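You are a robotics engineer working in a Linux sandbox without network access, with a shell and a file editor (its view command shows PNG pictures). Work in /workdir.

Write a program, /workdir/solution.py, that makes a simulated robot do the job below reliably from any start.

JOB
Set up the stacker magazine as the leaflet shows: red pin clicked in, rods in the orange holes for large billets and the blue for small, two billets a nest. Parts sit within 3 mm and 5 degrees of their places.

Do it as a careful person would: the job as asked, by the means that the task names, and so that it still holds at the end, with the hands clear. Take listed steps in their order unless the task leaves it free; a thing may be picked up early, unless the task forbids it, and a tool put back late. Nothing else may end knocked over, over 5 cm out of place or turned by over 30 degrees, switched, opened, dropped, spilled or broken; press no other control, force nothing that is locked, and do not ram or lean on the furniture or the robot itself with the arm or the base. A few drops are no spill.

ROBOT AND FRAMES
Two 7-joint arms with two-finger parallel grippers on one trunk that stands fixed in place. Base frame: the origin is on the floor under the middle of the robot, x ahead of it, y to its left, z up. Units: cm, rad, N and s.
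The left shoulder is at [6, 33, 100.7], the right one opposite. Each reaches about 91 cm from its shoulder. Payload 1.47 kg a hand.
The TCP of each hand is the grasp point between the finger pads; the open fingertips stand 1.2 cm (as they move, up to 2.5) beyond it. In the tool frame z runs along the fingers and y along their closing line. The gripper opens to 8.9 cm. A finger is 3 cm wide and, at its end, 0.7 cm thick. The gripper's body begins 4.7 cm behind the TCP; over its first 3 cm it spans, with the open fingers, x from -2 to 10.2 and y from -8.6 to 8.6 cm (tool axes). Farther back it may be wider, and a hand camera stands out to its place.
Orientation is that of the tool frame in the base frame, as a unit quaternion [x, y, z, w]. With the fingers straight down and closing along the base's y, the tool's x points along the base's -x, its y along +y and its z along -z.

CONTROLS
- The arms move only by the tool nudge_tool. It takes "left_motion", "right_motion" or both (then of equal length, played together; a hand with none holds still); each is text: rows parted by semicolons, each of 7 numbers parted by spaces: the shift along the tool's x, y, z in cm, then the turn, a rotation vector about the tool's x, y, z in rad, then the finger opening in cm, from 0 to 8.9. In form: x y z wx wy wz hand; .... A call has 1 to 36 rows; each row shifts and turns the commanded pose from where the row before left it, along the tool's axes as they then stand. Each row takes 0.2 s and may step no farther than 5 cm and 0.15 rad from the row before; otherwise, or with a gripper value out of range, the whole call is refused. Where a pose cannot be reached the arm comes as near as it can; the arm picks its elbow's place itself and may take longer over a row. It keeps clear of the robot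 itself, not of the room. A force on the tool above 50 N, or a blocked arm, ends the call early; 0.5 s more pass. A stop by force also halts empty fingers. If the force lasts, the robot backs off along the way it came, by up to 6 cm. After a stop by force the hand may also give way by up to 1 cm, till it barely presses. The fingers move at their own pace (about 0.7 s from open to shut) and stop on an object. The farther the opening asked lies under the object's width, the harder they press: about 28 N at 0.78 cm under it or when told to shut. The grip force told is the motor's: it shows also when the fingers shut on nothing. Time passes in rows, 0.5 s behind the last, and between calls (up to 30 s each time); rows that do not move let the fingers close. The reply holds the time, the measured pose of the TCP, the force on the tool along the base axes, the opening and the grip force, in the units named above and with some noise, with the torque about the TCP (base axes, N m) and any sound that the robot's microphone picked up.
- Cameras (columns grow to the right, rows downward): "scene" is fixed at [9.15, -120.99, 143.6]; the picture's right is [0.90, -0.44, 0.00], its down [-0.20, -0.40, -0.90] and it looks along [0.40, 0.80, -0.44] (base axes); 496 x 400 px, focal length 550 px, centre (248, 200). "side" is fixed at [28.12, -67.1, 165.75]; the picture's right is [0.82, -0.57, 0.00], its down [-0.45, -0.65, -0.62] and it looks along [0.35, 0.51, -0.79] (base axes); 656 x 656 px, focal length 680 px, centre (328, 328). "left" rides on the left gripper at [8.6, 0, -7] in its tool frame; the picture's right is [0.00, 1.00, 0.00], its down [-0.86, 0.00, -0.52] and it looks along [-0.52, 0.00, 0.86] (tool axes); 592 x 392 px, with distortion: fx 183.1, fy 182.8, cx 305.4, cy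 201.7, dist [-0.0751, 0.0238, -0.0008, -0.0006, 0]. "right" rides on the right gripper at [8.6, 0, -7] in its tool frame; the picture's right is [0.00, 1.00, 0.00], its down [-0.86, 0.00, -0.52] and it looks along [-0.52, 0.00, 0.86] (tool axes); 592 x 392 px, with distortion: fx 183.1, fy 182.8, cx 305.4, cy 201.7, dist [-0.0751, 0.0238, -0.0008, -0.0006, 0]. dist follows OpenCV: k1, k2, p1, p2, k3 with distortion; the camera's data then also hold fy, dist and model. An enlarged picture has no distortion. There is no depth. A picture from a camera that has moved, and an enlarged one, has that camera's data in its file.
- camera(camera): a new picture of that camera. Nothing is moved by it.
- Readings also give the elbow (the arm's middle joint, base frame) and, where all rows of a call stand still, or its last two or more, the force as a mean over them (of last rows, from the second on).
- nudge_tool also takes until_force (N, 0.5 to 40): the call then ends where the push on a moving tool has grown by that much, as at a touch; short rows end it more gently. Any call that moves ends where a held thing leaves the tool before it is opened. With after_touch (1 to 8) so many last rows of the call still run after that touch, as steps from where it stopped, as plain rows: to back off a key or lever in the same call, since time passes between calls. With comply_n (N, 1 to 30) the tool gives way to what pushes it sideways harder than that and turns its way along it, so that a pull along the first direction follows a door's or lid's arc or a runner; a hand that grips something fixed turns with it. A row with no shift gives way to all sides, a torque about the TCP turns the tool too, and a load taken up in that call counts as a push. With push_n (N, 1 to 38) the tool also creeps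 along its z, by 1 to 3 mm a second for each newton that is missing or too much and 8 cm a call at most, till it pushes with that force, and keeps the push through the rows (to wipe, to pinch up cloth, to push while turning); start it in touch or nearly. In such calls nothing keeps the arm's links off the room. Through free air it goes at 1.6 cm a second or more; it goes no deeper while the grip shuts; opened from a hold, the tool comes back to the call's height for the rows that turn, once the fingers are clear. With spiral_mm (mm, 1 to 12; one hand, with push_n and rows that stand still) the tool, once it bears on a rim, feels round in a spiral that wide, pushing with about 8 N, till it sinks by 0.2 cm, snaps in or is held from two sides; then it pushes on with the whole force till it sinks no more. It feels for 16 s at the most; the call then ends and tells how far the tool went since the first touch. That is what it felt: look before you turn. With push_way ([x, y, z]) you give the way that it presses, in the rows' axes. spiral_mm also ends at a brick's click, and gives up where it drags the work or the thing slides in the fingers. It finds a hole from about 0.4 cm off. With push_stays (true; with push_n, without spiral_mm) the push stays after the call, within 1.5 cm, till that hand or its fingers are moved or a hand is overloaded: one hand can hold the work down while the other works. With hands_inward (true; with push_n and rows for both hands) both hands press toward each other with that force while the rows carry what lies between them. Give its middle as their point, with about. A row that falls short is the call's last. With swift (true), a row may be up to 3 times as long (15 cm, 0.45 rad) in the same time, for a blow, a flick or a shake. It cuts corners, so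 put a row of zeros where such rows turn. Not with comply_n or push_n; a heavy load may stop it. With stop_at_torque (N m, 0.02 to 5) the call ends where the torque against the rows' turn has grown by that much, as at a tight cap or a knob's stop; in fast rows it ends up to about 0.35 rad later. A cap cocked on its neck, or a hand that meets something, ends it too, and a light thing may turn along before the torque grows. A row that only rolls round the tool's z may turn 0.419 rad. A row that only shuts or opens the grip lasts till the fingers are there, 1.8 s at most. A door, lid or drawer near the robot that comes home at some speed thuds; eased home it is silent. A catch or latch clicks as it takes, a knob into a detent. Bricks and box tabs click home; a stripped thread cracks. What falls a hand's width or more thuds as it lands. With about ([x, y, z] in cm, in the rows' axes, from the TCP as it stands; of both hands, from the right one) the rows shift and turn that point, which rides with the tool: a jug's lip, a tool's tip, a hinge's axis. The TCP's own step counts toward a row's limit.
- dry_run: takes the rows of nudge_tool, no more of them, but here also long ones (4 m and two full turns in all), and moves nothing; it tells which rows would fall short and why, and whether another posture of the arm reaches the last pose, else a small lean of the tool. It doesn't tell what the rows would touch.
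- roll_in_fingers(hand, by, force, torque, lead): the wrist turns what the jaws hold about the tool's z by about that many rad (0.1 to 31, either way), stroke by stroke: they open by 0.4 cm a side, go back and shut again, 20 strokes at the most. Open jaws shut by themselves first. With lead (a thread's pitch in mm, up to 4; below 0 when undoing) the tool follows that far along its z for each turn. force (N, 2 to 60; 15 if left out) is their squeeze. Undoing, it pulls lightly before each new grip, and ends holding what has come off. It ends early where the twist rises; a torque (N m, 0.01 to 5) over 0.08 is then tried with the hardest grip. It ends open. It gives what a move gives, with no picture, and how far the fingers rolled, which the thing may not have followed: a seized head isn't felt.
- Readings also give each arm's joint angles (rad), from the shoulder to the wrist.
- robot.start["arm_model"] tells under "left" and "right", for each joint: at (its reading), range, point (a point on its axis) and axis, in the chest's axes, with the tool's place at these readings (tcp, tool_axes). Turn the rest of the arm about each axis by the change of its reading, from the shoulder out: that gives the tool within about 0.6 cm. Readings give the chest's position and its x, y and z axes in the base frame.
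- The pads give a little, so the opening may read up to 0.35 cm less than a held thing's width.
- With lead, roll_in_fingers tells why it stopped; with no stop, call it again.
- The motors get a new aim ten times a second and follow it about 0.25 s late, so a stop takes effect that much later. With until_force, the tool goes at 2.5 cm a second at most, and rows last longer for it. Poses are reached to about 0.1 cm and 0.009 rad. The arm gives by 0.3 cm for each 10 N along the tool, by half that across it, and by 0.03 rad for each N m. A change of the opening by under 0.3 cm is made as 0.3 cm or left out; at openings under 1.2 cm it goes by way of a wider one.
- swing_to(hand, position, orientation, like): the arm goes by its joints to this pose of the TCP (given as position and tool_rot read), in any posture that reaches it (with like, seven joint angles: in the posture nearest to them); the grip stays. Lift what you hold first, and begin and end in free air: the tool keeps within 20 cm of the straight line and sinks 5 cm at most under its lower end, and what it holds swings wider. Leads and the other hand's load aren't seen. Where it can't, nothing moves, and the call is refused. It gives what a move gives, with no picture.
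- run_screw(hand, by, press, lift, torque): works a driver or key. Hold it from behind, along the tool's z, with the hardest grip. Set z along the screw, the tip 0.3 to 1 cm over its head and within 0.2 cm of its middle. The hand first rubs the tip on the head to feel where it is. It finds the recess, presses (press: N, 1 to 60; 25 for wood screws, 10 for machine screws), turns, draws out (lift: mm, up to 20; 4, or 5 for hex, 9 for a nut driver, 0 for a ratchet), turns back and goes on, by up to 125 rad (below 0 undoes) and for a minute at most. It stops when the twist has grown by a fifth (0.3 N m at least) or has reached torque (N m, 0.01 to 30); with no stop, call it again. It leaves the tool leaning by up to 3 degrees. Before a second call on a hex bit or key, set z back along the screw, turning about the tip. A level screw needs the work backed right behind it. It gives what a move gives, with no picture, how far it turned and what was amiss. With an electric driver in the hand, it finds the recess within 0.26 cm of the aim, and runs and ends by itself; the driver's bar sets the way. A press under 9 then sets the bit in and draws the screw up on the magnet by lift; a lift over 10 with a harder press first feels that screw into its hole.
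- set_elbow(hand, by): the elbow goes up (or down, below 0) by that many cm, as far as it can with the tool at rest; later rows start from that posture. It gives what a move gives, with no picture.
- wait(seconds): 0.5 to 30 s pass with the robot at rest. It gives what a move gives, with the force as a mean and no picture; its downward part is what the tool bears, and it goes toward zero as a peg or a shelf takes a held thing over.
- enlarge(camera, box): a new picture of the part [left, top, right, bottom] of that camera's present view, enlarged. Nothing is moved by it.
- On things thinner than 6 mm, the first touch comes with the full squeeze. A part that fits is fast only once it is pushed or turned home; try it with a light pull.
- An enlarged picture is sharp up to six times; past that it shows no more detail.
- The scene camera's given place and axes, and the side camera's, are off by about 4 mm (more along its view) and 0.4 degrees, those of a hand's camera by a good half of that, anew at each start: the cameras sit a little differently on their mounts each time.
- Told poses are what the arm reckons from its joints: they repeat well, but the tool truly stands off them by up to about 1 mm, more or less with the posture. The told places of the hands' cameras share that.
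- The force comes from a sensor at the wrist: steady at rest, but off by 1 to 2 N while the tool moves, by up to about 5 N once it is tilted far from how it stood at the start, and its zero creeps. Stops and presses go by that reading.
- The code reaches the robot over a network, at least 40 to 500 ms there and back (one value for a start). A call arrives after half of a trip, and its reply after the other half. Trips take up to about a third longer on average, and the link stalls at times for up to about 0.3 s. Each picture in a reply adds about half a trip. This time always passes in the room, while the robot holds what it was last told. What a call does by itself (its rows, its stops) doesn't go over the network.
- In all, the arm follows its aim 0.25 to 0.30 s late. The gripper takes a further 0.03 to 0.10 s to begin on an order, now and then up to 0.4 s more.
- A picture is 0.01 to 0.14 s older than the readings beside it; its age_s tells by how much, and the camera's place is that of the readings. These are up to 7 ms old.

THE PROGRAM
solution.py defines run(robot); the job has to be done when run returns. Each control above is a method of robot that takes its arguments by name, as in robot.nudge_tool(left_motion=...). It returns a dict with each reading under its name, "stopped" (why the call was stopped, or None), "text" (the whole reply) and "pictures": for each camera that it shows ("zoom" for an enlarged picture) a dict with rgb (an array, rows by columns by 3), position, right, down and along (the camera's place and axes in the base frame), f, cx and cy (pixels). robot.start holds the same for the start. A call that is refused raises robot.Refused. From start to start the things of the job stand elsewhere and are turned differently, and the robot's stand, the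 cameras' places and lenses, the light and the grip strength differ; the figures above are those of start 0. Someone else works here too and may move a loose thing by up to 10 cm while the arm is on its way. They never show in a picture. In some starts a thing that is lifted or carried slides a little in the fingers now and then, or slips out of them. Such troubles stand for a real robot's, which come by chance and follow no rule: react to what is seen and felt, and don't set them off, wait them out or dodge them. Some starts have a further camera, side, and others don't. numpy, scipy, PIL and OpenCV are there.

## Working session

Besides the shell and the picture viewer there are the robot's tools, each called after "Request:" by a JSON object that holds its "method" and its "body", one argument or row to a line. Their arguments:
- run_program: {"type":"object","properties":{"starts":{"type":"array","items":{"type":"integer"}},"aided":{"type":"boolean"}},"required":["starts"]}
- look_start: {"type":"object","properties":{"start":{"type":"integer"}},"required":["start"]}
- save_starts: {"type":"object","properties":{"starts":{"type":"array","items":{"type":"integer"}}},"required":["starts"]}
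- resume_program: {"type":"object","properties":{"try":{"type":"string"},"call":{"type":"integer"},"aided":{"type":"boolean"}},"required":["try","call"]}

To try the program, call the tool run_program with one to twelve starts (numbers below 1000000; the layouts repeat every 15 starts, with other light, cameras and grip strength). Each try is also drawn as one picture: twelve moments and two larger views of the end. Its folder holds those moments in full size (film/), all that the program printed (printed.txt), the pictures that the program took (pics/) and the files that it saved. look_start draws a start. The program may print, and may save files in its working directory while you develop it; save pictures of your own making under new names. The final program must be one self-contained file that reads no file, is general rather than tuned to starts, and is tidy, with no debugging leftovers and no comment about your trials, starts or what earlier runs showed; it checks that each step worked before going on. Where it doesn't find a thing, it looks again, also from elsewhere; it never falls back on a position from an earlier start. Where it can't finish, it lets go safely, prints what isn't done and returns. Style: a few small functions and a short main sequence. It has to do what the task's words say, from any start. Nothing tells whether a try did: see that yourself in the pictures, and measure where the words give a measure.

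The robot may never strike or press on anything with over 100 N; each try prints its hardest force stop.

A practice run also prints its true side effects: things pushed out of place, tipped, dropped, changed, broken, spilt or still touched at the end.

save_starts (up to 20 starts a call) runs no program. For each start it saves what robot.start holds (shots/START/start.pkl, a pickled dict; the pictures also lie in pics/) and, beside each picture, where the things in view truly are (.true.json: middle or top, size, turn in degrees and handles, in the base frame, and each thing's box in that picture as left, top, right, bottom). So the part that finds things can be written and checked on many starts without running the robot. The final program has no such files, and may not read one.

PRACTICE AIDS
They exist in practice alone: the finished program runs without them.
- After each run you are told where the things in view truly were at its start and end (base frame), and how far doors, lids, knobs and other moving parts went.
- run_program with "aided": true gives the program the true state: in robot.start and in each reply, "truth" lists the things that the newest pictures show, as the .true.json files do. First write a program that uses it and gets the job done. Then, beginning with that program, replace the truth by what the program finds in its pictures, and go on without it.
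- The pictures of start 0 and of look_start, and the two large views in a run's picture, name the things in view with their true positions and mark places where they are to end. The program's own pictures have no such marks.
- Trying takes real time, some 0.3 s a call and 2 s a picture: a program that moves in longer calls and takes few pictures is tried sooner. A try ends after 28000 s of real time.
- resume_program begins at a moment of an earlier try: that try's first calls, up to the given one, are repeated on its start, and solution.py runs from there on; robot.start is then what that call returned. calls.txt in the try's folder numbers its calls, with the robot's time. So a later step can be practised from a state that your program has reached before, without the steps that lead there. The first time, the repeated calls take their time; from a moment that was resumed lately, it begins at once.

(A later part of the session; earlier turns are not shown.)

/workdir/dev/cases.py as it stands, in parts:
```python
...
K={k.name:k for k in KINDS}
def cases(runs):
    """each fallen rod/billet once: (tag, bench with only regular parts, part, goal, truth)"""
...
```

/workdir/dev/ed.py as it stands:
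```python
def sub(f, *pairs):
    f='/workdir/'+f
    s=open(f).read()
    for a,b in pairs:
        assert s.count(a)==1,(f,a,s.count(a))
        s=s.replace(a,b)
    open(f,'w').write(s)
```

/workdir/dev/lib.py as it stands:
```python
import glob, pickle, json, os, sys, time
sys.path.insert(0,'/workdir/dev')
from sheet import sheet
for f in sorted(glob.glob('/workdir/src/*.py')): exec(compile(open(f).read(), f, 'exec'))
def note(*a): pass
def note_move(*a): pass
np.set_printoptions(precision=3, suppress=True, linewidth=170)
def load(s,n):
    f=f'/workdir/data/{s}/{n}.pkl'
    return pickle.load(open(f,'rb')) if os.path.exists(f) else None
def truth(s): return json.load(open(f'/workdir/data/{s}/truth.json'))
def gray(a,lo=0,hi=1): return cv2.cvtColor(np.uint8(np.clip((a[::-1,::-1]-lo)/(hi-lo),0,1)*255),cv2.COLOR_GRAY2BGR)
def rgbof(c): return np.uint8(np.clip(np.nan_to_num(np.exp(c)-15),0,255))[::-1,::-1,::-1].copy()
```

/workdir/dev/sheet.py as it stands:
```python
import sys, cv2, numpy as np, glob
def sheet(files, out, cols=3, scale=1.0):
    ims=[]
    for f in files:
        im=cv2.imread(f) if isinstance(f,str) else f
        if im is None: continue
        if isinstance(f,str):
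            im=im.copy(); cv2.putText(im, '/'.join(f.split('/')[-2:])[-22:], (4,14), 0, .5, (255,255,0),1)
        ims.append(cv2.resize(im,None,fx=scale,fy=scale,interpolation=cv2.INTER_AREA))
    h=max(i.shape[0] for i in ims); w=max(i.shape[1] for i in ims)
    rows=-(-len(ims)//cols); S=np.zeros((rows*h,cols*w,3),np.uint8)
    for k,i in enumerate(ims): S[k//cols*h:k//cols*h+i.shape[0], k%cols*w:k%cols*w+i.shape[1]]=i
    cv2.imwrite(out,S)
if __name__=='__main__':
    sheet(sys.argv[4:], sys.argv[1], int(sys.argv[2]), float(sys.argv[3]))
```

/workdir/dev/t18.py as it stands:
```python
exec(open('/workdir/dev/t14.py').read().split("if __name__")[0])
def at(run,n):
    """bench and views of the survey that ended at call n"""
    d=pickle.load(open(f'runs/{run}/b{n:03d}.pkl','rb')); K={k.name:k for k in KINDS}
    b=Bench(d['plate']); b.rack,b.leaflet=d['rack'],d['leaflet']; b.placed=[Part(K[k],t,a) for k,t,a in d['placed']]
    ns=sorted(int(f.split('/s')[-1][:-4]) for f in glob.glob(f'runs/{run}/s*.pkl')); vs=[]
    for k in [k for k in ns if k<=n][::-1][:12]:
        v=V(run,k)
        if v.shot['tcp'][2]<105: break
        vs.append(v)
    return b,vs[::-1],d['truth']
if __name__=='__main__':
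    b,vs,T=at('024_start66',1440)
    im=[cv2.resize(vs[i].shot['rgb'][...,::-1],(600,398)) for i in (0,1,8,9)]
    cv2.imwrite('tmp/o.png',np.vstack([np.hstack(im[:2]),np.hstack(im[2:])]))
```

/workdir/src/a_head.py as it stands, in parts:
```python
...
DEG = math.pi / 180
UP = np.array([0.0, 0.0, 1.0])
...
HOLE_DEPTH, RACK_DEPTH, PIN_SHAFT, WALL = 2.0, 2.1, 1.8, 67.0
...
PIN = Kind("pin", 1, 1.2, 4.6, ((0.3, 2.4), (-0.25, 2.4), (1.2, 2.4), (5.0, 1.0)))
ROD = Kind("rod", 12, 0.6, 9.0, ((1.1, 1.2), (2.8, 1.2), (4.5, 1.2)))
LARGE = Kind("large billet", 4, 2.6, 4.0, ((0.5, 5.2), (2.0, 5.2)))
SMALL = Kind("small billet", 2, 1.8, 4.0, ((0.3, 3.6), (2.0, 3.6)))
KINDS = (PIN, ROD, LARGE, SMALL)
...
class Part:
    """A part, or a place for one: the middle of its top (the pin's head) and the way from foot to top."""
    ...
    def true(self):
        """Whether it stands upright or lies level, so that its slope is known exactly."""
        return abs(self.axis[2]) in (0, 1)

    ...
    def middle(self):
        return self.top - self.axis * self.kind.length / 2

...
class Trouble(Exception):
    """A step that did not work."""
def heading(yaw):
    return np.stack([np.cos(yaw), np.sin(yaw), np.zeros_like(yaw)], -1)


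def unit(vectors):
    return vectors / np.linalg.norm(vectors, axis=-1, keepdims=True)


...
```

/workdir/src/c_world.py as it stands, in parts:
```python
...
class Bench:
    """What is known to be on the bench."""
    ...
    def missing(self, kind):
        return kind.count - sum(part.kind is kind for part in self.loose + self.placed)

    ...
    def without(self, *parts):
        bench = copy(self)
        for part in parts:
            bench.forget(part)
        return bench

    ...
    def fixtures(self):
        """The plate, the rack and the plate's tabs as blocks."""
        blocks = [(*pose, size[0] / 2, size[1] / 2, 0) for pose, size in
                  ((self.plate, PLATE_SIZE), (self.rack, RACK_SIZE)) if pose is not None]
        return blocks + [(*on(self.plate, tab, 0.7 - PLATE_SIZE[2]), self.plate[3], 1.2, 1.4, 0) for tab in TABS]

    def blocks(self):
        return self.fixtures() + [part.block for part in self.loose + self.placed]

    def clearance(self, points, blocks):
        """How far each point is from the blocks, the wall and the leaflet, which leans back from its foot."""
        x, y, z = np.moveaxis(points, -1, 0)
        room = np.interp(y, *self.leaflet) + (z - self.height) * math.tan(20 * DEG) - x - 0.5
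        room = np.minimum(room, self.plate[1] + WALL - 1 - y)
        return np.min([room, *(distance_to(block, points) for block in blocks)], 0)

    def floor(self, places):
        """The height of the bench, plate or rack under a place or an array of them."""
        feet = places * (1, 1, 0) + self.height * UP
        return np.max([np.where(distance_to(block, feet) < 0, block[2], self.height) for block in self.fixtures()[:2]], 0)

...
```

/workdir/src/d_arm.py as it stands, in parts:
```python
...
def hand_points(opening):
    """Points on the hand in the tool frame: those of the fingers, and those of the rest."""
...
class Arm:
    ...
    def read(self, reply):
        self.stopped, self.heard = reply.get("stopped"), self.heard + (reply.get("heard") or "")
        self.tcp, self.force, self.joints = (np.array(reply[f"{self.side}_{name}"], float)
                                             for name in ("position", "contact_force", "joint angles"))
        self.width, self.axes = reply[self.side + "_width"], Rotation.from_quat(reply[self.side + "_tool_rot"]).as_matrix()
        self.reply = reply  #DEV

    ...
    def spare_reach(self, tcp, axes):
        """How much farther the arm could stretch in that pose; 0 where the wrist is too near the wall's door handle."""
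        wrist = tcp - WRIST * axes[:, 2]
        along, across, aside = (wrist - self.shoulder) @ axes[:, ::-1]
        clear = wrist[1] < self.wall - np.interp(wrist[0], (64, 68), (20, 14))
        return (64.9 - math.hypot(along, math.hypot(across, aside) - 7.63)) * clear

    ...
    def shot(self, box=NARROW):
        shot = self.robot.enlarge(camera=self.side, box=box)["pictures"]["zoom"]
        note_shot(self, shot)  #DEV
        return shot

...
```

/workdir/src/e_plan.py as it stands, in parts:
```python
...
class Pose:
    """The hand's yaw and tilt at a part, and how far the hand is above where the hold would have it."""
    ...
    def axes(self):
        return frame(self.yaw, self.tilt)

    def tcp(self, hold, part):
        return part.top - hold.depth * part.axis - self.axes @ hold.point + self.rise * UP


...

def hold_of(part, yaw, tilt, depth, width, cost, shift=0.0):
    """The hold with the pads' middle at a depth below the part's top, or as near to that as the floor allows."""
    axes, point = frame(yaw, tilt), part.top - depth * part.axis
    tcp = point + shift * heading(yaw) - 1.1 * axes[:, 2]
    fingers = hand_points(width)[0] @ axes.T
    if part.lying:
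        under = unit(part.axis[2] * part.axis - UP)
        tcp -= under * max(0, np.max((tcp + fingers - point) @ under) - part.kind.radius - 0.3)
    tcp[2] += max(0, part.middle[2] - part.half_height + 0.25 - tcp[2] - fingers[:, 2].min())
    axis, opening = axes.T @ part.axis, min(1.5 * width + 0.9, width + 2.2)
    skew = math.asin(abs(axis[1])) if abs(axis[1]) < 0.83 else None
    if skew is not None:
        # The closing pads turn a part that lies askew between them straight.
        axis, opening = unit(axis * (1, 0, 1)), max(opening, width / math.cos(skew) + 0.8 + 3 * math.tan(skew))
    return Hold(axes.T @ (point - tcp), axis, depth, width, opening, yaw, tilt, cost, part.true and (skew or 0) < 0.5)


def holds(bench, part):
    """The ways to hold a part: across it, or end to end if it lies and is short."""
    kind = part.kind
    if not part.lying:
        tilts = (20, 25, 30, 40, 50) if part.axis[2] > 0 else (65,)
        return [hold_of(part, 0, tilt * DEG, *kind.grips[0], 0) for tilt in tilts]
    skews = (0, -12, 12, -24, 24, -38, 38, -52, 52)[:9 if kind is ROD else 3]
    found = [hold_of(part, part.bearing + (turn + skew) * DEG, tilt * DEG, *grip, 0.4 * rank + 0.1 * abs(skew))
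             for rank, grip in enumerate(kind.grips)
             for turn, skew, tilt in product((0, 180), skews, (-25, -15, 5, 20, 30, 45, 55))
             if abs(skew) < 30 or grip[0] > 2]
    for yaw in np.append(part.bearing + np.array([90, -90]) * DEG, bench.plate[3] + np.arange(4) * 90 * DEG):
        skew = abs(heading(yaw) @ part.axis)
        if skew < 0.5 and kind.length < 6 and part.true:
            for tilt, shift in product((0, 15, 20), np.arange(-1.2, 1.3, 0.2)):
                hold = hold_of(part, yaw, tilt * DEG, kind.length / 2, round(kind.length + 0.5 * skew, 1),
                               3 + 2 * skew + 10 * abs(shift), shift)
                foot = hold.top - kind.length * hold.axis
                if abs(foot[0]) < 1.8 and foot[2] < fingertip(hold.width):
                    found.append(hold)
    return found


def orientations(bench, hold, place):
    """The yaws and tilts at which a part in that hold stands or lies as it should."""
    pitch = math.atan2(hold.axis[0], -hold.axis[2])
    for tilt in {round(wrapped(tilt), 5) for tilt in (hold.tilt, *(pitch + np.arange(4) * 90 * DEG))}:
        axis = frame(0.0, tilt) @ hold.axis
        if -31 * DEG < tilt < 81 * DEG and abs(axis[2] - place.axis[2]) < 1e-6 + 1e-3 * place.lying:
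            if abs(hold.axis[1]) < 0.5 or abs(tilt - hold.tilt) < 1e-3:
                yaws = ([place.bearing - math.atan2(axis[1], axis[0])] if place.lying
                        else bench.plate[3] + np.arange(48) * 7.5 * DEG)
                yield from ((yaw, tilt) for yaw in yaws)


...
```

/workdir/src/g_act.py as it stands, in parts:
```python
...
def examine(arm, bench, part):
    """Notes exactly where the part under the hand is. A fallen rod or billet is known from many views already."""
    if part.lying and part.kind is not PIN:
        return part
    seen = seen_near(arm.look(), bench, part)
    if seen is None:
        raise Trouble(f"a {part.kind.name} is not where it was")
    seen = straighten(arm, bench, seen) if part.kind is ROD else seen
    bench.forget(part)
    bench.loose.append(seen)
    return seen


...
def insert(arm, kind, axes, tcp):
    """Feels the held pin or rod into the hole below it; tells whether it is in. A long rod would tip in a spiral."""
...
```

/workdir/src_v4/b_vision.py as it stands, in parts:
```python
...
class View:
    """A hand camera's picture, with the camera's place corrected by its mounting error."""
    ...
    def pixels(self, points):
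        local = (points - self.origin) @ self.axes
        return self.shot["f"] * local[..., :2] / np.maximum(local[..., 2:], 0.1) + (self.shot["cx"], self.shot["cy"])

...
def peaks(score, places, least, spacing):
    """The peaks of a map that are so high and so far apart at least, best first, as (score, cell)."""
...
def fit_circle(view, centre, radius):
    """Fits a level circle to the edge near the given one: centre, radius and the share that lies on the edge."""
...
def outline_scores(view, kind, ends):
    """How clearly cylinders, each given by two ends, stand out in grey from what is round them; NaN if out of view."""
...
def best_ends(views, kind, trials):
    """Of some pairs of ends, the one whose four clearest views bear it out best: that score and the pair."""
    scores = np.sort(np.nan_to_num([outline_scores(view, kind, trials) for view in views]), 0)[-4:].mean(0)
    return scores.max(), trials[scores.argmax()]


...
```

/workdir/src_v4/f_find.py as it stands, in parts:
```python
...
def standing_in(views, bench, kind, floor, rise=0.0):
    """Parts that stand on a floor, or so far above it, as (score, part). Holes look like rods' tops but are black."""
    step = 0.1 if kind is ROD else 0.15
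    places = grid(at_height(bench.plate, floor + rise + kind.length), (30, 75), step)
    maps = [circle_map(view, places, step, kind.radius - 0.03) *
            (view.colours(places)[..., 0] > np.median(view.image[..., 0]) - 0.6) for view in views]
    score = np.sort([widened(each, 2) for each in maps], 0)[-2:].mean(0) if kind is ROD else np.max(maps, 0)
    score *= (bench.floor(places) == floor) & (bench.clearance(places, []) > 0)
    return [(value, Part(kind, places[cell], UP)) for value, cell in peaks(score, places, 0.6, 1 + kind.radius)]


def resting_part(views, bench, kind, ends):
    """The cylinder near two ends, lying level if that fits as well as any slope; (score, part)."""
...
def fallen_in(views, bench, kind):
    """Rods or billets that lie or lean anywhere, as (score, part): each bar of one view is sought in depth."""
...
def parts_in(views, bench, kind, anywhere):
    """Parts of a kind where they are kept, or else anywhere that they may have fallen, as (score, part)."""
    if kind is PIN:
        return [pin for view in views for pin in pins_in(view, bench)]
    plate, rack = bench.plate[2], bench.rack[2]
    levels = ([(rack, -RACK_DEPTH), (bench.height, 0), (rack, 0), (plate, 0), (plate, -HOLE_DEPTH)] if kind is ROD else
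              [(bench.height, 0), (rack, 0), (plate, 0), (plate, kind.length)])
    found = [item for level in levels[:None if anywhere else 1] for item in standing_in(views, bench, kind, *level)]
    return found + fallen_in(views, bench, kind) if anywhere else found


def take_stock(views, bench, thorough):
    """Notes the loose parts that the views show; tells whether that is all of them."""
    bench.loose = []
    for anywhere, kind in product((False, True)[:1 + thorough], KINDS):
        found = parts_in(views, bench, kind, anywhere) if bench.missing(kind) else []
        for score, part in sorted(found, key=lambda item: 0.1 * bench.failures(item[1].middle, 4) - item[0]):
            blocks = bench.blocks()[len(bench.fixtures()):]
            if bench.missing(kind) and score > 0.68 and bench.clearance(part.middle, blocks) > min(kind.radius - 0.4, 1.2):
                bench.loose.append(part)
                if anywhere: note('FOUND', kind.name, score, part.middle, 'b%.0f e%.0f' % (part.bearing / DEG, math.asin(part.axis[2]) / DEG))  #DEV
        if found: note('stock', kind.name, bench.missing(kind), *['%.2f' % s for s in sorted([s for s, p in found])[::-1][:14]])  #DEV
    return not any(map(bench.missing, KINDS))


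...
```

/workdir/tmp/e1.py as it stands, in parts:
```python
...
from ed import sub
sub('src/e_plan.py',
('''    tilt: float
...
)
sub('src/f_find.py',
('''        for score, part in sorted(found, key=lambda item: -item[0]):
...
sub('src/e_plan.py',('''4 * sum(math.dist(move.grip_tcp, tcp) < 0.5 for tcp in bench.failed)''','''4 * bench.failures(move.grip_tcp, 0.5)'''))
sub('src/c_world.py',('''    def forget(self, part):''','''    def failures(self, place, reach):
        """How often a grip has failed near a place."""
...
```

```bash
cd /workdir && python - <<'E'
import sys; sys.path.insert(0,'dev')
from ed import sub
sub('src/e_plan.py',
('def hold_of(part, yaw, tilt, depth, width, cost, shift=0.0):','def hold_of(part, yaw, tilt, depth, width, cost, offset=0.0):'),
('tcp = point + shift * heading(yaw) - 1.1 * axes[:, 2]','tcp = point + offset - 1.1 * axes[:, 2]'),
('3 + 2 * skew + 10 * abs(shift), shift)','3 + 2 * skew + 10 * abs(shift), shift * heading(yaw))'),
('''                    found.append(hold)
    return found
''','''                    found.append(hold)
    if kind in (LARGE, SMALL):
        found += [hold_of(part, part.bearing + turn * DEG, tilt * DEG, kind.length / 2, kind.length, 8, lift * kind.radius * UP)
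                  for turn, tilt, lift in product((90, -90), (0, 15, 30), (0.5, 0.8, 0.95))]
    return found
'''))
E
python dev/cases.py 66b1324
cat > dev/t21.py <<'E'
exec(open('dev/t18.py').read().split("if __name__")[0])
NAME={ROD:'guide',LARGE:'large',SMALL:'small'}
def surveys(run): return sorted(int(f.split('/b')[-1][:-4]) for f in glob.glob(f'runs/{run}/b[0-9]*.pkl'))
def side(vs,p):
    ends=np.array([[p.top-p.kind.length*p.axis,p.top]])
    if p.kind is ROD: ends=ends+[[[0,0,2.2],[0,0,0]]]*np.ones(1)*0
    return np.sort(np.nan_to_num([outline_scores(v,p.kind,ends)[0] for v in vs]))[::-1]
if __name__=='__main__':
  out=[]
  for run in sys.argv[1:]:
    run='024_start'+run
    for n in surveys(run)[1::3]:
        b,vs,T=at(run,n)
        if len(vs)<12: continue
        plate,rack=b.plate[2],b.rack[2]
        for kind in (ROD,LARGE,SMALL):
            levels=([(rack,-RACK_DEPTH),(b.height,0),(rack,0),(plate,0),(plate,-HOLE_DEPTH)] if kind is ROD else [(b.height,0),(rack,0),(plate,0),(plate,4)])
            for li,l in enumerate(levels):
                for s,p in standing_in(vs,b,kind,*l):
                    real=any(t['name'].startswith(NAME[kind]) and math.dist(t['centre'],p.middle)<.8 and not 15<t['tilt']<165 for t in T)
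                    out.append((run,n,kind.name,li,real,s,p.top))
  pickle.dump(out,open('tmp/st%s.pkl'%sys.argv[1],'wb'))
E
(python dev/t21.py 60 61 62 > tmp/c1.txt 2>&1 &); time python dev/t21.py 63 64 66; sleep 5; cat tmp/c1.txt
```

```text
66b1324 large (-0.1,12.3,83.8) b95 e0 n13 FAIL a fallen large billet is out of reach 3s 
Traceback (most recent call last):
  File "/workdir/dev/t21.py", line 1, in <module>
    exec(open('dev/t18.py').read().split("if __name__")[0])
    ~~~~^^^^^^^^^^^^^^^^^^^^^^^^^^^^^^^^^^^^^^^^^^^^^^^^^^^
  File "<string>", line 1
    exec(open('/workdir/dev/t14.py').read().split("
                                                  ^
SyntaxError: unterminated string literal (detected at line 1)Traceback (most recent call last):
  File "/workdir/dev/t21.py", line 1, in <module>
    exec(open('dev/t18.py').read().split("if __name__")[0])
    ~~~~^^^^^^^^^^^^^^^^^^^^^^^^^^^^^^^^^^^^^^^^^^^^^^^^^^^
  File "<string>", line 1
    exec(open('/workdir/dev/t14.py').read().split("
                                                  ^
SyntaxError: unterminated string literal (detected at line 1)

real	0m0.026s
user	0m0.024s
sys	0m0.000s
```

```bash
cd /workdir && cat > dev/sv.py <<'E'
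from lib import *
def V(run,n):
    d=pickle.load(open(f'/workdir/runs/{run}/s{n:03d}.pkl','rb')); return View(d,d['mount'])
def at(run,n):
    d=pickle.load(open(f'runs/{run}/b{n:03d}.pkl','rb')); K={k.name:k for k in KINDS}
    b=Bench(d['plate']); b.rack,b.leaflet=d['rack'],d['leaflet']; b.placed=[Part(K[k],t,a) for k,t,a in d['placed']]
    ns=sorted(int(f.split('/s')[-1][:-4]) for f in glob.glob(f'runs/{run}/s*.pkl')); vs=[]
    for k in [k for k in ns if k<=n][::-1][:12]:
        v=V(run,k)
        if v.shot['tcp'][2]<105: break
        vs.append(v)
    return b,vs[::-1],d['truth']
NAME={ROD:'guide',LARGE:'large',SMALL:'small',PIN:'red'}
def surveys(run): return sorted(int(f.split('/b')[-1][:-4]) for f in glob.glob(f'runs/{run}/b[0-9]*.pkl'))
E
sed -i '1,3d' dev/t21.py && sed -i '1i from sv import *' dev/t21.py
(python dev/t21.py 60 61 62 > tmp/c1.txt 2>&1 &); time python dev/t21.py 63 64 66; sleep 5; cat tmp/c1.txt
cat > dev/t20.py <<'E'
exec(open('dev/cases.py').read().split("if __name__")[0])
for tag,b,p,g,t in cases(['024_start66']):
    if tag!='66b1324': continue
    print(p.true, p.axis, t)
    for h in holds(b,p)[-18:]:
        pose=Pose(0,h.yaw,h.tilt); tcp=pose.tcp(h,p); f,body=hand_points(h.opening)
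        pts=tcp+np.concatenate([f,hand_points(h.width)[0]])@pose.axes.T
        print('%.0f %.0f'%(h.yaw/DEG,h.tilt/DEG),tcp,[round(a.spare_reach(tcp,pose.axes),1) for a in arms],pts[:,2].min(),b.clearance(pts,b.without(p).blocks()).min())
E
python dev/t20.py
```

```text
Still running in the background as job /tmp/bash_jobs.1000/442313383e04 (pid 6786).
```

```bash
cd /workdir && cat /tmp/bash_jobs.1000/442313383e04/stdout /tmp/bash_jobs.1000/442313383e04/stderr | tail -30; python - <<'E'
import pickle,numpy as np
O=pickle.load(open('tmp/st60.pkl','rb'))+pickle.load(open('tmp/st63.pkl','rb'))
for k in ('rod','large billet','small billet'):
  for li in range(5):
    for real in (True,False):
        s=[o[5] for o in O if o[2]==k and o[3]==li and o[4]==real]
        if s: print(k,li,real,len(s),np.percentile(s,[0,5,50,95,100]).round(2), 'n>.68:',sum(x>.68 for x in s))
E
```

```text
False [-0.082  0.997  0.005] {'name': 'large billet', 'centre': [71.8, 8.7, 83.7], 'size': [5.2, 5.2, 4.0], 'yaw': 6.0, 'tilt': 90, 'foot_top_z': [80.1, 87.4]}
185 0 [71.853  8.827 86.172] [np.float64(1.6), np.float64(-6.2)] 83.7473034924518 -0.22805973156591042
185 0 [71.853  8.827 86.952] [np.float64(1.4), np.float64(-6.4)] 84.52730349245181 0.3075689122592564
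185 0 [71.853  8.827 87.342] [np.float64(1.4), np.float64(-6.4)] 84.91730349245181 0.697568912259257
185 15 [72.136  8.85  86.135] [np.float64(-4.8), np.float64(-12.5)] 83.40422320496502 -0.41704850285586925
185 15 [72.136  8.85  86.915] [np.float64(-5.0), np.float64(-12.6)] 84.18422320496502 0.158602908599363
185 15 [72.136  8.85  87.305] [np.float64(-5.0), np.float64(-12.7)] 84.57422320496502 0.3544886247724719
185 30 [72.401  8.872 86.025] [np.float64(-11.1), np.float64(-18.6)] 83.17481983243744 -0.24545076725860232
185 30 [72.401  8.872 86.805] [np.float64(-11.2), np.float64(-18.7)] 83.95481983243744 -0.24545076725860232
185 30 [72.401  8.872 87.195] [np.float64(-11.2), np.float64(-18.7)] 84.34481983243744 0.12508525224488665
5 0 [71.853  8.827 86.172] [np.float64(1.6), np.float64(-6.2)] 83.7473034924518 -0.22805973156591042
5 0 [71.853  8.827 86.952] [np.float64(1.4), np.float64(-6.4)] 84.52730349245181 0.3075689122592564
5 0 [71.853  8.827 87.342] [np.float64(1.4), np.float64(-6.4)] 84.91730349245181 0.697568912259257
5 15 [71.569  8.804 86.135] [np.float64(7.7), np.float64(-0.3)] 83.40422320496502 -0.42436970178271427
5 15 [71.569  8.804 86.915] [np.float64(7.6), np.float64(-0.4)] 84.18422320496502 0.158602908599363
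5 15 [71.569  8.804 87.305] [np.float64(7.5), np.float64(-0.5)] 84.57422320496502 0.5486029085993636
5 30 [71.305  8.782 86.025] [np.float64(12.9), np.float64(4.8)] 83.17481983243744 -0.27557086599296754
5 30 [71.305  8.782 86.805] [np.float64(12.9), np.float64(4.7)] 83.95481983243744 0.09560631288796317
5 30 [71.305  8.782 87.195] [np.float64(12.9), np.float64(4.7)] 84.34481983243744 0.3804771736685091

real	9m56.643s
user	9m25.108s
sys	1m5.433sTraceback (most recent call last):
  File "<stdin>", line 2, in <module>
FileNotFoundError: [Errno 2] No such file or directory: 'tmp/st60.pkl'
```

```bash
cd /workdir && python - <<'E'
import sys; sys.path.insert(0,'dev')
from ed import sub
sub('src/e_plan.py',
('''        if -31 * DEG < tilt < 81 * DEG and abs(axis[2] - place.axis[2]) < 1e-6 + 1e-3 * place.lying:''',
'''        if -31 * DEG < tilt < 81 * DEG and abs(axis[2] - place.axis[2]) < (0.1 if place.lying else 1e-6):'''))
E
python dev/cases.py 66b1324; ls tmp/st*; cat tmp/c1.txt; cat > dev/t22.py <<'E'
import pickle,numpy as np,glob
O=sum([pickle.load(open(f,'rb')) for f in glob.glob('tmp/st6*.pkl')],[])
for k in ('rod','large billet','small billet'):
  for li in range(5):
    for real in (True,False):
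        s=[o[5] for o in O if o[2]==k and o[3]==li and o[4]==real]
        if s: print(k,li,real,len(s),np.percentile(s,[0,5,50,95,100]).round(2), 'n>.68:',sum(x>.68 for x in s))
E
python dev/t22.py
```

```text
66b1324 large (-0.1,12.3,83.8) b95 e0 n13 OK 6s l(-0,12)>l t15 y5 d2.0 o6.2 c2.8>t15 c1.7 S(-14,-0) | l(-14,-0)>l t-25 y-135 d0.5 o7.4 c3.9>t65 c5.9(-0,11)
tmp/st63.pkl
rod 0 True 100 [0.73 0.83 0.88 0.9  0.91] n>.68: 100
rod 0 False 4 [0.85 0.85 0.85 0.85 0.86] n>.68: 4
rod 1 False 17 [0.6  0.6  0.67 0.69 0.7 ] n>.68: 6
rod 2 False 151 [0.6  0.62 0.76 0.83 0.84] n>.68: 116
rod 3 False 167 [0.6  0.61 0.67 0.77 0.78] n>.68: 62
rod 4 True 154 [0.62 0.69 0.77 0.85 0.89] n>.68: 149
rod 4 False 1 [0.68 0.68 0.68 0.68 0.68] n>.68: 0
large billet 0 True 60 [0.93 0.94 0.95 0.96 0.96] n>.68: 60
large billet 0 False 24 [0.94 0.95 0.95 0.96 0.97] n>.68: 24
large billet 2 True 9 [0.75 0.82 0.93 0.95 0.95] n>.68: 9
large billet 2 False 5 [0.83 0.83 0.83 0.86 0.87] n>.68: 5
large billet 3 False 4 [0.6  0.6  0.61 0.63 0.63] n>.68: 0
small billet 0 True 20 [0.92 0.92 0.93 0.95 0.96] n>.68: 20
small billet 0 False 24 [0.92 0.92 0.93 0.95 0.95] n>.68: 24
small billet 2 True 5 [0.64 0.64 0.66 0.79 0.82] n>.68: 1
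small billet 2 False 18 [0.6  0.65 0.68 0.7  0.71] n>.68: 9
small billet 3 False 9 [0.6  0.6  0.62 0.63 0.63] n>.68: 0
```

```bash
cd /workdir && pgrep -af t21; ls tmp/st*; cat > dev/t23.py <<'E'
from sv import *
O=sum([pickle.load(open(f,'rb')) for f in glob.glob('tmp/st6*.pkl')],[]); K={k.name:k for k in KINDS}
out=[]; last=None
for run,n,k,li,real,s,top in O:
    if last!=(run,n): b,vs,T=at(run,n); last=(run,n)
    kind=K[k]; ends=np.array([[top-kind.length*UP,top]])
    sc=np.sort(np.nan_to_num([outline_scores(v,kind,ends)[0] for v in vs]))[::-1]
    near=min(T,key=lambda t:math.dist(t['centre'],ends[0].mean(0)))
    free=b.clearance(ends[0].mean(0),[p.block for p in b.placed])>min(kind.radius-.4,1.2)
    out.append((run,n,k,li,real,s,top,sc[:4].mean(),free,near))
pickle.dump(out,open('tmp/side.pkl','wb'))
for k in ('rod','large billet','small billet'):
  for li in range(5):
    for real in (True,False):
        s=[o[7] for o in out if o[2]==k and o[3]==li and o[4]==real and o[5]>.62 and (real or o[8])]
        if s: print(k,li,real,len(s),np.percentile(s,[0,5,50,95,100]).round(2))
for o in [o for o in out if not o[4] and o[5]>.82 and o[2]!='rod'][::6]: print(o[0],o[1],o[2],o[3],'%.2f'%o[5],o[6].round(1),o[9])
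E
time python dev/t23.py
```

```text
tmp/st63.pkl
rod 0 True 100 [0.19 0.19 0.24 0.39 0.42]
rod 0 False 4 [0.23 0.23 0.25 0.26 0.26]
rod 1 False 9 [0.08 0.08 0.09 0.09 0.1 ]
rod 2 False 145 [0.04 0.05 0.12 0.32 0.47]
rod 3 False 114 [0.22 0.29 0.43 0.63 0.71]
rod 4 True 154 [0.45 0.49 0.61 0.79 0.85]
rod 4 False 1 [0.5 0.5 0.5 0.5 0.5]
large billet 0 True 60 [0.6  0.65 0.73 0.78 0.8 ]
large billet 0 False 24 [0.53 0.54 0.63 0.8  0.8 ]
large billet 2 True 9 [0.79 0.8  0.83 0.92 0.92]
large billet 3 False 1 [0.26 0.26 0.26 0.26 0.26]
small billet 0 True 20 [0.56 0.56 0.7  0.79 0.79]
small billet 0 False 24 [0.6  0.6  0.7  0.73 0.74]
small billet 2 True 5 [0.74 0.76 0.83 0.85 0.85]
small billet 3 False 3 [0.17 0.17 0.17 0.18 0.18]
024_start63 80 large billet 0 0.96 [ 57.8 -12.6  78.1] {'name': 'large billet', 'centre': [55.9, -25.5, 76.0], 'size': [5.2, 5.2, 4.0], 'yaw': 178.0, 'tilt': 0, 'foot_top_z': [74.0, 78.0]}
024_start63 666 large billet 0 0.95 [ 57.8 -12.6  78.1] {'name': 'large billet', 'centre': [55.9, -25.5, 76.0], 'size': [5.2, 5.2, 4.0], 'yaw': 178.0, 'tilt': 0, 'foot_top_z': [74.0, 78.0]}
024_start63 1149 large billet 2 0.83 [72.1  3.  81.3] {'name': 'guide rod', 'centre': [75.3, 3.0, 79.7], 'size': [1.2, 1.2, 9.0], 'yaw': -101.0, 'tilt': 0, 'foot_top_z': [75.2, 84.2]}
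024_start64 739 small billet 0 0.94 [62.  -9.4 78. ] {'name': 'guide rod', 'centre': [73.8, -10.3, 79.7], 'size': [1.2, 1.2, 9.0], 'yaw': -83.0, 'tilt': 0, 'foot_top_z': [75.2, 84.2]}
024_start64 1259 large billet 2 0.83 [72.4  2.4 81.2] {'name': 'large billet', 'centre': [72.1, 2.7, 79.9], 'size': [5.2, 5.2, 4.0], 'yaw': 57.0, 'tilt': 14, 'foot_top_z': [77.2, 82.7]}
024_start64 1569 large billet 2 0.83 [72.5  2.6 81.2] {'name': 'large billet', 'centre': [72.1, 2.7, 79.9], 'size': [5.2, 5.2, 4.0], 'yaw': 57.0, 'tilt': 14, 'foot_top_z': [77.2, 82.6]}
024_start66 87 small billet 0 0.93 [ 89.1 -30.3  78. ] {'name': 'large billet', 'centre': [77.0, -39.4, 76.0], 'size': [5.2, 5.2, 4.0], 'yaw': 51.0, 'tilt': 0, 'foot_top_z': [74.0, 78.0]}
024_start66 591 small billet 0 0.93 [ 89.1 -30.2  78. ] {'name': 'large billet', 'centre': [77.0, -39.4, 76.0], 'size': [5.2, 5.2, 4.0], 'yaw': 51.0, 'tilt': 0, 'foot_top_z': [74.0, 78.0]}
024_start66 930 small billet 0 0.93 [ 89.1 -30.3  78. ] {'name': 'large billet', 'centre': [77.0, -39.4, 76.0], 'size': [5.2, 5.2, 4.0], 'yaw': 51.0, 'tilt': 0, 'foot_top_z': [74.0, 78.0]}
real	0m2.171s
user	0m2.225s
sys	0m0.117s
```

```bash
cd /workdir && cat > dev/t24.py <<'E'
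from sv import *
O=pickle.load(open('tmp/side.pkl','rb')); last=None; n_all=0
for run,n,k,li,real,s,top,side,free,near in O:
    if last!=(run,n):
        d=pickle.load(open(f'runs/{run}/b{n:03d}.pkl','rb')); last=(run,n)
        known=[t for _,t,_ in d['placed']]+[o[6] for o in O if (o[0],o[1])==last and o[3]==0 and o[5]>.68]
    if not real and li>0 and s>.66 and free:
        n_all+=1; dd=min(math.dist(top,t) for t in known)
        if dd>3.2: print(run,n,k,li,'%.2f side %.2f d %.1f'%(s,side,dd),top.round(1))
print(n_all)
E
python dev/t24.py | tail -50; cat tmp/c1.txt
```

```text
024_start64 290 rod 1 0.69 side 0.08 d 20.6 [ 88.1 -24.9  83. ]
024_start64 290 rod 4 0.68 side 0.50 d 13.6 [77.6  3.1 84.2]
024_start64 482 rod 1 0.68 side 0.08 d 20.5 [ 88.1 -24.9  83. ]
024_start64 739 rod 1 0.68 side 0.09 d 20.5 [ 88.1 -24.9  83. ]
024_start64 905 rod 1 0.69 side 0.09 d 13.8 [ 88.1 -24.9  83. ]
024_start64 993 rod 1 0.69 side 0.09 d 13.8 [ 88.1 -24.9  83. ]
024_start64 1259 rod 1 0.67 side 0.09 d 13.8 [ 88.1 -24.9  83. ]
024_start64 1415 rod 1 0.68 side 0.09 d 13.8 [ 88.1 -24.9  83. ]
024_start64 1569 rod 1 0.68 side 0.09 d 13.8 [ 88.1 -24.9  83. ]
024_start64 1722 rod 1 0.70 side 0.10 d 13.8 [ 88.1 -24.9  83. ]
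212
```

```bash
cd /workdir && cat > dev/t25.py <<'E'
from sv import *
b,vs,T=at('024_start66',1440)
print(b.plate, np.c_[b.leaflet][::8].T.round(0))
for s,p in standing_in(vs,b,SMALL,b.height): print(s,p.top,b.clearance(p.middle,[]))
b2=copy(b); b2.leaflet=(np.zeros(1),np.full(1,1e3))
for s,p in standing_in(vs,b2,SMALL,b.height): print(s,p.top,b.clearance(p.middle,[]),b.clearance(p.top,[]))
print([t for t in T if 'small' in t['name'] or 'leaf' in t['name']])
d=pickle.load(open('runs/024_start66/b1440.pkl','rb')); print([(k,t.round(1)) for k,t,a in d['loose']])
E
python dev/t25.py; grep -n "small" runs/024_start66/log.txt | grep -v SURVEYED | cut -c1-200 | tail -30
```

```text
[71.976 -3.465 77.22   0.   ] [[ -48.  -44.  -40.  -36.  -32.  -28.  -24.  -20.  -16.  -12.   -8.   -4.   -0.    4.    8.   12.   16.   20.   24.   28.   32.   36.   40.]
 [1000. 1000. 1000. 1000.   92.   90.   87.   85.   85.   85.   86.   87.   87.   88.   88.   89.   90.   90. 1000. 1000. 1000. 1000. 1000.]]
0.7794554 [ 87.876 -24.465  78.02 ] -0.6670598548785591
0.8700387 [ 88.026 -24.315  78.02 ] -0.9670598548785563 -0.23911938634616092
[{'name': 'small billet', 'centre': [72.1, -3.8, 79.2], 'size': [3.6, 3.6, 4.0], 'yaw': 143.0, 'tilt': 0, 'foot_top_z': [77.2, 81.2]}]
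[('large billet', array([ 71.4, -29.4,  78. ]))]
1374:stock small billet 0 0.95 0.92
1527:stock small billet 0 0.95 0.92
1539:stock small billet 0 0.95 0.92
1551:stock small billet 0 0.95 0.92
1594:stock small billet 0 0.95 0.92
1605:stock small billet 0 0.95 0.92
1616:stock small billet 0 0.95 0.93
1632:stock small billet 0 0.95 0.93
1643:stock small billet 0 0.95 0.93
1655:stock small billet 0 0.95 0.93
1690:stock small billet 0 0.94 0.93
1722:MOVE right small billet [ 70.11 -52.54  78.02] y-15 t30 w 3.6 -> [71.98 -3.46 81.22] y0 t30 rise 5.0 cost 19.0  real 5260
1795:stock small billet 0 0.92
1806:stock small billet 0 0.92
1818:stock small billet 0 0.92
1834:stock small billet 0 0.93
1845:stock small billet 0 0.93
1856:stock small billet 0 0.93
1881:stock small billet 0 0.92
1892:stock small billet 0 0.92
1904:stock small billet 0 0.93
1909:TROUBLE no small billet is in reach
1921:stock small billet 0 0.93
1927:MOVE right small billet [ 89.2  -30.33  78.02] y23 t50 w 3.6 -> [71.98 -3.46 85.22] y0 t50 rise 0.8 cost 12.6  real 5722
1935:DROP small billet at [ 85.61 -26.14  90.93]
1951:stock small billet 1 0.71
1962:stock small billet 1 0.71
1974:stock small billet 1 0.78
1975:stock small billet 1 0.83 0.78 0.73 0.68 0.61 0.60 0.60 0.60 0.60 0.60 0.59 0.59 0.58 0.58
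1977:GAVE UP no small billet is in reach
```

```bash
cd /workdir && cat > dev/t26.py <<'E'
from lib import *
W=pickle.load(open('tmp/worlds.pkl','rb'))
for s,w in W.items():
    ys,xs=w['leaflet']; m=xs<500
    T=[t for f in glob.glob(f'shots/{s%15}/pics/*.true.json') for t in (lambda j:j if isinstance(j,list) else j.get('things',[]))(json.load(open(f))) if 'leaf' in t['name'] or 'sheet' in t['name']]
    print(s,'y %.0f..%.0f'%(ys[m][0],ys[m][-1]),' '.join('%.0f'%x for x in xs[m][::5]),[(t['centre'],t['size'],t.get('yaw')) for t in T[:1]])
E
python dev/t26.py
```

```text
15 y -31..12 92 91 91 90 90 89 89 88 88 87 86 86 85 85 84 84 84 84 []
16 y -32..10 91 91 91 91 91 91 91 91 91 92 92 92 92 92 93 93 93 93 []
17 y -27..15 93 93 92 92 92 92 92 92 91 91 91 91 91 91 91 91 91 []
18 y -36..12 87 86 85 85 85 85 84 84 84 84 84 84 83 83 83 83 83 84 85 88 []
19 y -37..12 94 93 93 92 91 91 90 90 89 88 88 87 87 86 85 85 85 86 88 91 []
20 y -29..12 94 92 92 92 92 92 93 93 93 93 93 93 93 93 93 93 93 []
21 y -23..19 85 85 85 85 85 86 86 87 87 87 88 88 89 89 89 90 90 []
22 y -15..33 95 91 88 87 87 87 88 88 88 89 89 89 90 90 90 91 91 91 92 92 []
23 y -37..26 93 92 92 92 91 91 90 90 89 89 89 88 88 87 87 87 87 87 90 92 94 94 94 94 94 94 []
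24 y -30..13 94 90 83 83 84 84 84 85 85 86 86 87 87 88 88 89 89 90 []
25 y -31..12 92 83 83 83 83 84 84 84 85 85 85 86 86 87 87 87 88 88 []
26 y -31..12 92 84 84 84 84 85 85 85 85 85 85 85 85 86 86 86 86 86 []
27 y -21..22 93 92 92 92 92 92 92 92 92 92 92 93 93 93 93 93 93 93 []
28 y -29..13 89 89 89 89 89 89 89 89 89 89 89 89 89 89 89 89 89 []
29 y -28..13 92 92 91 91 90 90 89 89 89 88 88 87 87 87 86 86 86 []
```

```bash
cd /workdir && cat > dev/t27.py <<'E'
from sv import *
for run,n,kind in (('60',792,SMALL),('63',1149,SMALL),('66',1352,LARGE),('61',1433,LARGE),('61',1892,LARGE),('64',1259,LARGE)):
    b,vs,T=at('024_start'+run,n)
    print(run,n,[(t['centre'],t['tilt']) for t in T if t['name'].startswith(NAME[kind]) and t['centre'][2]>76.2],'placed',[p.top.round() for p in b.placed if p.kind is kind])
    out=[]
    for s,p in sorted(parts_in(vs,b,kind,True),key=lambda x:-x[0]):
        if s>.6 and all(math.dist(p.middle,q.middle)>.7 or p.lying!=q.lying for q in out) and p.middle[2]>76.3:
            out.append(p); e=np.array([[p.top-kind.length*p.axis,p.top]])
            circ=np.sort([fit_circle(v,p.top,kind.radius)[2] for v in vs])[-3:].round(2) if not p.lying else ''
            print('   %.2f side %.2f'%(s,best_ends(vs,kind,e)[0]),p.middle.round(1),'b%.0f e%.0f'%(p.bearing/DEG,math.asin(p.axis[2])/DEG),'free %.1f'%b.clearance(p.middle,[q.block for q in b.placed]),circ)
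            if len(out)>5: break
E
time python dev/t27.py
```

```text
60 792 [] placed []
   0.88 side 0.88 [ 69.1 -13.3  79. ] b135 e0 free 2.6 
   0.68 side 0.12 [65.8 -4.1 79.2] b0 e90 free 0.1 [0.5  0.52 0.55]
   0.61 side 0.66 [ 72.1 -12.7  82.4] b91 e57 free 2.3 
63 1149 [] placed []
   0.92 side 0.92 [ 75.  -17.7  79.1] b170 e0 free 1.8 
   0.63 side 0.68 [71.5 -6.4 82.8] b78 e-76 free 0.7 
   0.60 side 0.65 [70.5  4.5 85.3] b-108 e-35 free 1.7 
66 1352 [([72.2, -15.2, 79.2], 0), ([71.8, 8.7, 83.7], 90), ([72.2, 8.0, 79.2], 0)] placed [array([72.,  8., 81.]), array([ 72., -15.,  81.])]
   0.82 side 0.87 [71.8  8.5 83.6] b94 e-9 free 2.2 
   0.79 side 0.84 [71.7  9.  84.3] b98 e-0 free 1.8 
   0.77 side 0.77 [ 72.3 -14.9  79.8] b137 e0 free -1.4 
   0.74 side 0.83 [ 72.1 -15.3  79.2] b0 e90 free -2.0 [0.85 0.93 0.93]
   0.68 side 0.73 [70.1  2.8 81.9] b81 e71 free 2.1 
   0.68 side 0.68 [ 71.5 -29.4  76.6] b-102 e0 free 10.5 
61 1433 [([72.2, 3.2, 80.6], 12)] placed []
   0.81 side 0.86 [72.4  3.9 82.4] b100 e47 free 1.9 
   0.81 side 0.56 [72.7  3.2 79.3] b0 e90 free 2.0 [0.58 0.67 0.75]
   0.79 side 0.84 [72.4  2.9 81.8] b-95 e-56 free 2.3 
   0.78 side 0.83 [72.3  3.9 81.6] b102 e21 free 1.9 
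   0.73 side 0.73 [72.4  2.8 79.9] b104 e0 free 2.3 
   0.70 side 0.70 [ 75.1 -33.2  76.7] b101 e0 free 9.7 
61 1892 [([58.1, -9.1, 76.5], 90), ([72.1, -20.1, 79.2], 0), ([72.2, 3.2, 80.6], 10)] placed [array([72.,  3., 51.]), array([ 72., -20.,  81.])]
   0.83 side 0.88 [72.2  2.8 81.3] b-111 e-66 free 2.5 
   0.81 side 0.63 [72.7  3.4 79.3] b0 e90 free 2.0 [0.73 0.77 0.85]
   0.78 side 0.78 [ 72.1 -19.7  79.9] b135 e0 free -1.4 
   0.78 side 0.77 [ 72.  -20.2  79.3] b0 e90 free -2.0 [0.92 0.92 0.93]
   0.78 side 0.83 [72.6  3.9 82. ] b-92 e-44 free 1.9 
   0.77 side 0.77 [58.1 -9.  76.7] b137 e0 free 9.0 
64 1259 [([72.1, 2.7, 79.9], 14), ([71.9, -20.0, 79.2], 0), ([66.1, -17.9, 79.2], 0)] placed [array([72.,  3., 81.]), array([ 72., -20.,  81.])]
   0.93 side 0.83 [ 65.9 -18.   79.2] b0 e90 free 3.8 [1. 1. 1.]
   0.92 side 0.90 [ 71.8 -19.9  79.2] b0 e90 free -2.0 [0.95 0.98 1.  ]
   0.83 side 0.74 [72.4  2.4 79.2] b0 e90 free -1.9 [0.62 0.68 0.72]
   0.82 side 0.82 [72.2  2.5 79.8] b-78 e0 free -1.4 
   0.81 side 0.81 [ 71.8 -20.3  79.8] b105 e0 free -1.4 
   0.73 side 0.73 [ 66.1 -18.2  79.8] b113 e0 free 3.5 
real	2m47.642s
user	2m48.231s
sys	0m5.048s
```

```bash
cd /workdir && python - <<'E'
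import sys; sys.path.insert(0,'dev')
from ed import sub
sub('src/f_find.py',
('''    return [(value, Part(kind, places[cell], UP)) for value, cell in peaks(score, places, 0.6, 1 + kind.radius)]
''','''    for value, cell in peaks(score, places, 0.6, 1 + kind.radius):
        side = 0 if kind is ROD else best_ends(views, kind, places[cell] - [np.outer((kind.length, 0), UP)])[0]
        yield value + side / 4, Part(kind, places[cell], UP)
'''),
('''              [(bench.height, 0), (rack, 0), (plate, 0), (plate, kind.length)])''',
'''              [(bench.height, 0), (rack, 0), (plate, 0), (plate, kind.length), (plate, ROD.length - HOLE_DEPTH)])'''),
('''            blocks = bench.blocks()[len(bench.fixtures()):]
            if bench.missing(kind) and score > 0.68 and bench.clearance(part.middle, blocks) > min(kind.radius - 0.4, 1.2):
''','''            if bench.missing(kind) and score > 0.68 and bench.has_room_for(part):
'''))
sub('src/c_world.py',
('''    def floor(self, places):''','''    def has_room_for(self, part):
        """Whether a part that was seen can be a further one, and not a known one seen at another depth."""
        known = self.loose + self.placed
        return (self.clearance(part.middle, [other.block for other in known]) > min(part.kind.radius - 0.4, 1.2)
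                and all(math.dist(part.top, other.top) > 3.1 for other in known))

    def floor(self, places):'''))
sub('src/g_act.py',
('''    if seen is None:
        raise Trouble(f"a {part.kind.name} is not where it was")''','''    if seen is None:
        bench.failed.append(part.middle)
        raise Trouble(f"a {part.kind.name} is not where it was")'''))
E
cat > dev/t28.py <<'E'
from sv import *
todo=[]
for run in ['024_start6%d'%i for i in (0,1,2,3,4,6)]:
    seen=[]
    for n in surveys(run):
        d=pickle.load(open(f'runs/{run}/b{n:03d}.pkl','rb'))
        L=[Part({k.name:k for k in KINDS}[k],t,a) for k,t,a in d['loose']]
        for t in d['truth']:
            if 20<t.get('tilt',0)<160 and t['centre'][2]>70 and not t['name'].startswith('red') and not any(math.dist(p.middle,t['centre'])<1.2 for p in L):
                if not any(math.dist(t['centre'],c)<1 for c in seen): seen.append(t['centre']); todo.append((run,n,t))
print(len(todo))
for run,n,t in todo[int(sys.argv[1])::2]:
    b,vs,T=at(run,n); b.placed=[p for p in b.placed if p.top[2]>70]
    if len(vs)<12: print(run,n,'only',len(vs),t['name'],t['centre'],t['tilt']); continue
    import lib; N=[]; lib.note=lambda *a:N.append(a)
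    take_stock(vs,b,True)
    print(run,n,t['name'][:5],t['centre'],t['tilt'],'hit' if any(math.dist(p.middle,t['centre'])<1.2 for p in b.loose) else 'MISS',[b.missing(k) for k in KINDS],[('%.2f'%a[2],a[3].round(1).tolist(),a[4]) for a in N if a[0]=='FOUND'],flush=True)
E
python dev/t28.py 0 > tmp/c0.txt 2>&1 & python dev/t28.py 1 > tmp/c1.txt 2>&1; wait; cat tmp/c0.txt tmp/c1.txt | cut -c1-300
```

```text
14
024_start61 698 guide [68.3, 2.0, 80.7] 31 MISS [0, 0, 0, 0] [('0.96', [68.7, 7.0, 77.9], 'b101 e0'), ('0.92', [71.1, 1.7, 77.9], 'b91 e0')]
024_start61 1198 guide [66.7, 1.9, 79.2] 65 hit [0, 0, 0, 0] [('0.82', [66.8, 2.0, 79.2], 'b170 e27'), ('0.93', [72.7, 3.4, 79.3], 'b0 e90')]
024_start62 1169 guide [68.0, 17.5, 76.4] 65 hit [0, 2, 0, 0] [('0.93', [74.6, 1.8, 77.8], 'b153 e0'), ('0.76', [68.1, 17.2, 76.1], 'b100 e-29')]
024_start63 1091 only 4 guide rod [70.0, 13.6, 76.0] 71
024_start64 964 guide [63.6, 15.5, 74.6] 90 hit [0, 0, 0, 0] [('0.95', [77.6, 4.0, 77.8], 'b166 e0'), ('0.93', [70.1, 3.7, 77.8], 'b-105 e0'), ('0.87', [63.5, 15.5, 74.6], 'b176 e0')]
024_start64 1074 only 4 guide rod [77.7, 4.1, 77.8] 90
024_start66 1229 only 4 guide rod [76.0, -12.5, 77.8] 90
14
024_start61 1147 guide [70.9, 1.8, 78.2] 84 MISS [0, 1, 0, 0] [('0.96', [72.7, 3.4, 79.3], 'b0 e90')]
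024_start61 1590 large [58.1, -9.1, 76.5] 90 hit [0, 0, 0, 0] [('0.83', [66.9, 2.1, 79.4], 'b167 e28'), ('0.96', [72.7, 3.2, 79.3], 'b0 e90'), ('0.76', [58.1, -9.1, 76.7], 'b135 e0')]
024_start62 1318 only 4 guide rod [74.5, 1.9, 77.8] 90
024_start64 290 guide [75.6, 4.0, 80.8] 151 MISS [0, 0, 0, 0] [('0.69', [88.1, -24.9, 78.5], 'b0 e90')]
024_start64 1023 guide [70.1, 3.7, 77.8] 90 hit [0, 0, 0, 0] [('0.95', [77.6, 4.0, 77.8], 'b166 e0'), ('0.92', [70.2, 3.8, 77.8], 'b-105 e0'), ('0.88', [63.5, 15.5, 74.6], 'b176 e0')]
024_start66 342 guide [75.5, 18.1, 74.6] 90 hit [0, 0, 0, 0] [('0.83', [75.6, 18.2, 74.6], 'b-133 e0')]
024_start66 1352 large [71.8, 8.7, 83.7] 90 hit [0, 0, 0, 0] [('0.94', [76.0, -12.4, 77.8], 'b119 e0'), ('0.85', [75.6, 18.2, 74.6], 'b-134 e0'), ('0.69', [71.5, 9.3, 84.5], 'b-101 e49')]
```

```bash
cd /workdir && cat > dev/t29.py <<'E'
from sv import *
ims=[]
for run,n,c in (('64',290,(75.6,4,80.8)),('61',698,(68.3,2,80.7)),('61',1147,(70.9,1.8,78.2))):
    b,vs,T=at('024_start'+run,n); c=np.array(c); row=[]
    for v in vs:
        px=v.pixels(c); im=v.shot['rgb'][...,::-1]
        if 0<px[0]<im.shape[1] and 0<px[1]<im.shape[0]:
            row.append(cv2.resize(cv2.getRectSubPix(np.ascontiguousarray(im),(200,200),tuple(map(float,px))),(200,200)))
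    ims.append(np.hstack((row+[np.zeros((200,200,3),np.uint8)]*7)[:7]))
    F=sorted(fallen_in(vs,b,ROD),key=lambda x:-x[0])
    print(run,[('%.2f'%s,p.middle.round(1).tolist(),'b%.0f e%.0f'%(p.bearing/DEG,math.asin(p.axis[2])/DEG)) for s,p in F if math.dist(p.middle,c)<4][:5])
    rng=np.random.default_rng(0); ax=unit(rng.normal(size=(3000,3)))
    s,e=best_ends(vs,ROD,c+np.stack([-4.5*ax,4.5*ax],1)); print(' best at truth',s,e); print(' ',resting_part(vs,b,ROD,e))
cv2.imwrite('tmp/o.png',np.vstack(ims))
E
python dev/t29.py
```

```text
64 []
 best at truth 0.866992838311987 [[73.674  4.668 76.788]
 [77.526  3.332 84.812]]
  (np.float64(0.0), Part(kind=Kind(name='rod', count=12, radius=0.6, length=9.0, grips=((1.1, 1.2), (2.8, 1.2), (4.5, 1.2))), top=array([77.599,  3.248, 84.879]), axis=array([ 0.419, -0.15 ,  0.895])))
61 [('0.92', [71.1, 1.7, 77.9], 'b91 e0'), ('0.92', [71.1, 1.7, 77.9], 'b91 e0'), ('0.92', [71.1, 1.7, 77.9], 'b91 e0'), ('0.92', [71.1, 1.7, 77.9], 'b91 e0'), ('0.92', [71.1, 1.7, 77.9], 'b91 e0')]
 best at truth 0.89613987567716 [[70.38   1.046 76.825]
 [66.22   2.954 84.575]]
  (np.float64(0.8820016497378742), Part(kind=Kind(name='rod', count=12, radius=0.6, length=9.0, grips=((1.1, 1.2), (2.8, 1.2), (4.5, 1.2))), top=array([66.206,  3.098, 84.786]), axis=array([-0.477,  0.219,  0.851])))
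61 []
 best at truth 0.6951876723336017 [[71.061  5.965 76.503]
 [70.739 -2.365 79.897]]
  (np.float64(0.6913429457899805), Part(kind=Kind(name='rod', count=12, radius=0.6, length=9.0, grips=((1.1, 1.2), (2.8, 1.2), (4.5, 1.2))), top=array([71.143, -2.882, 77.875]), axis=array([ 0.009, -1.   ,  0.   ])))
```

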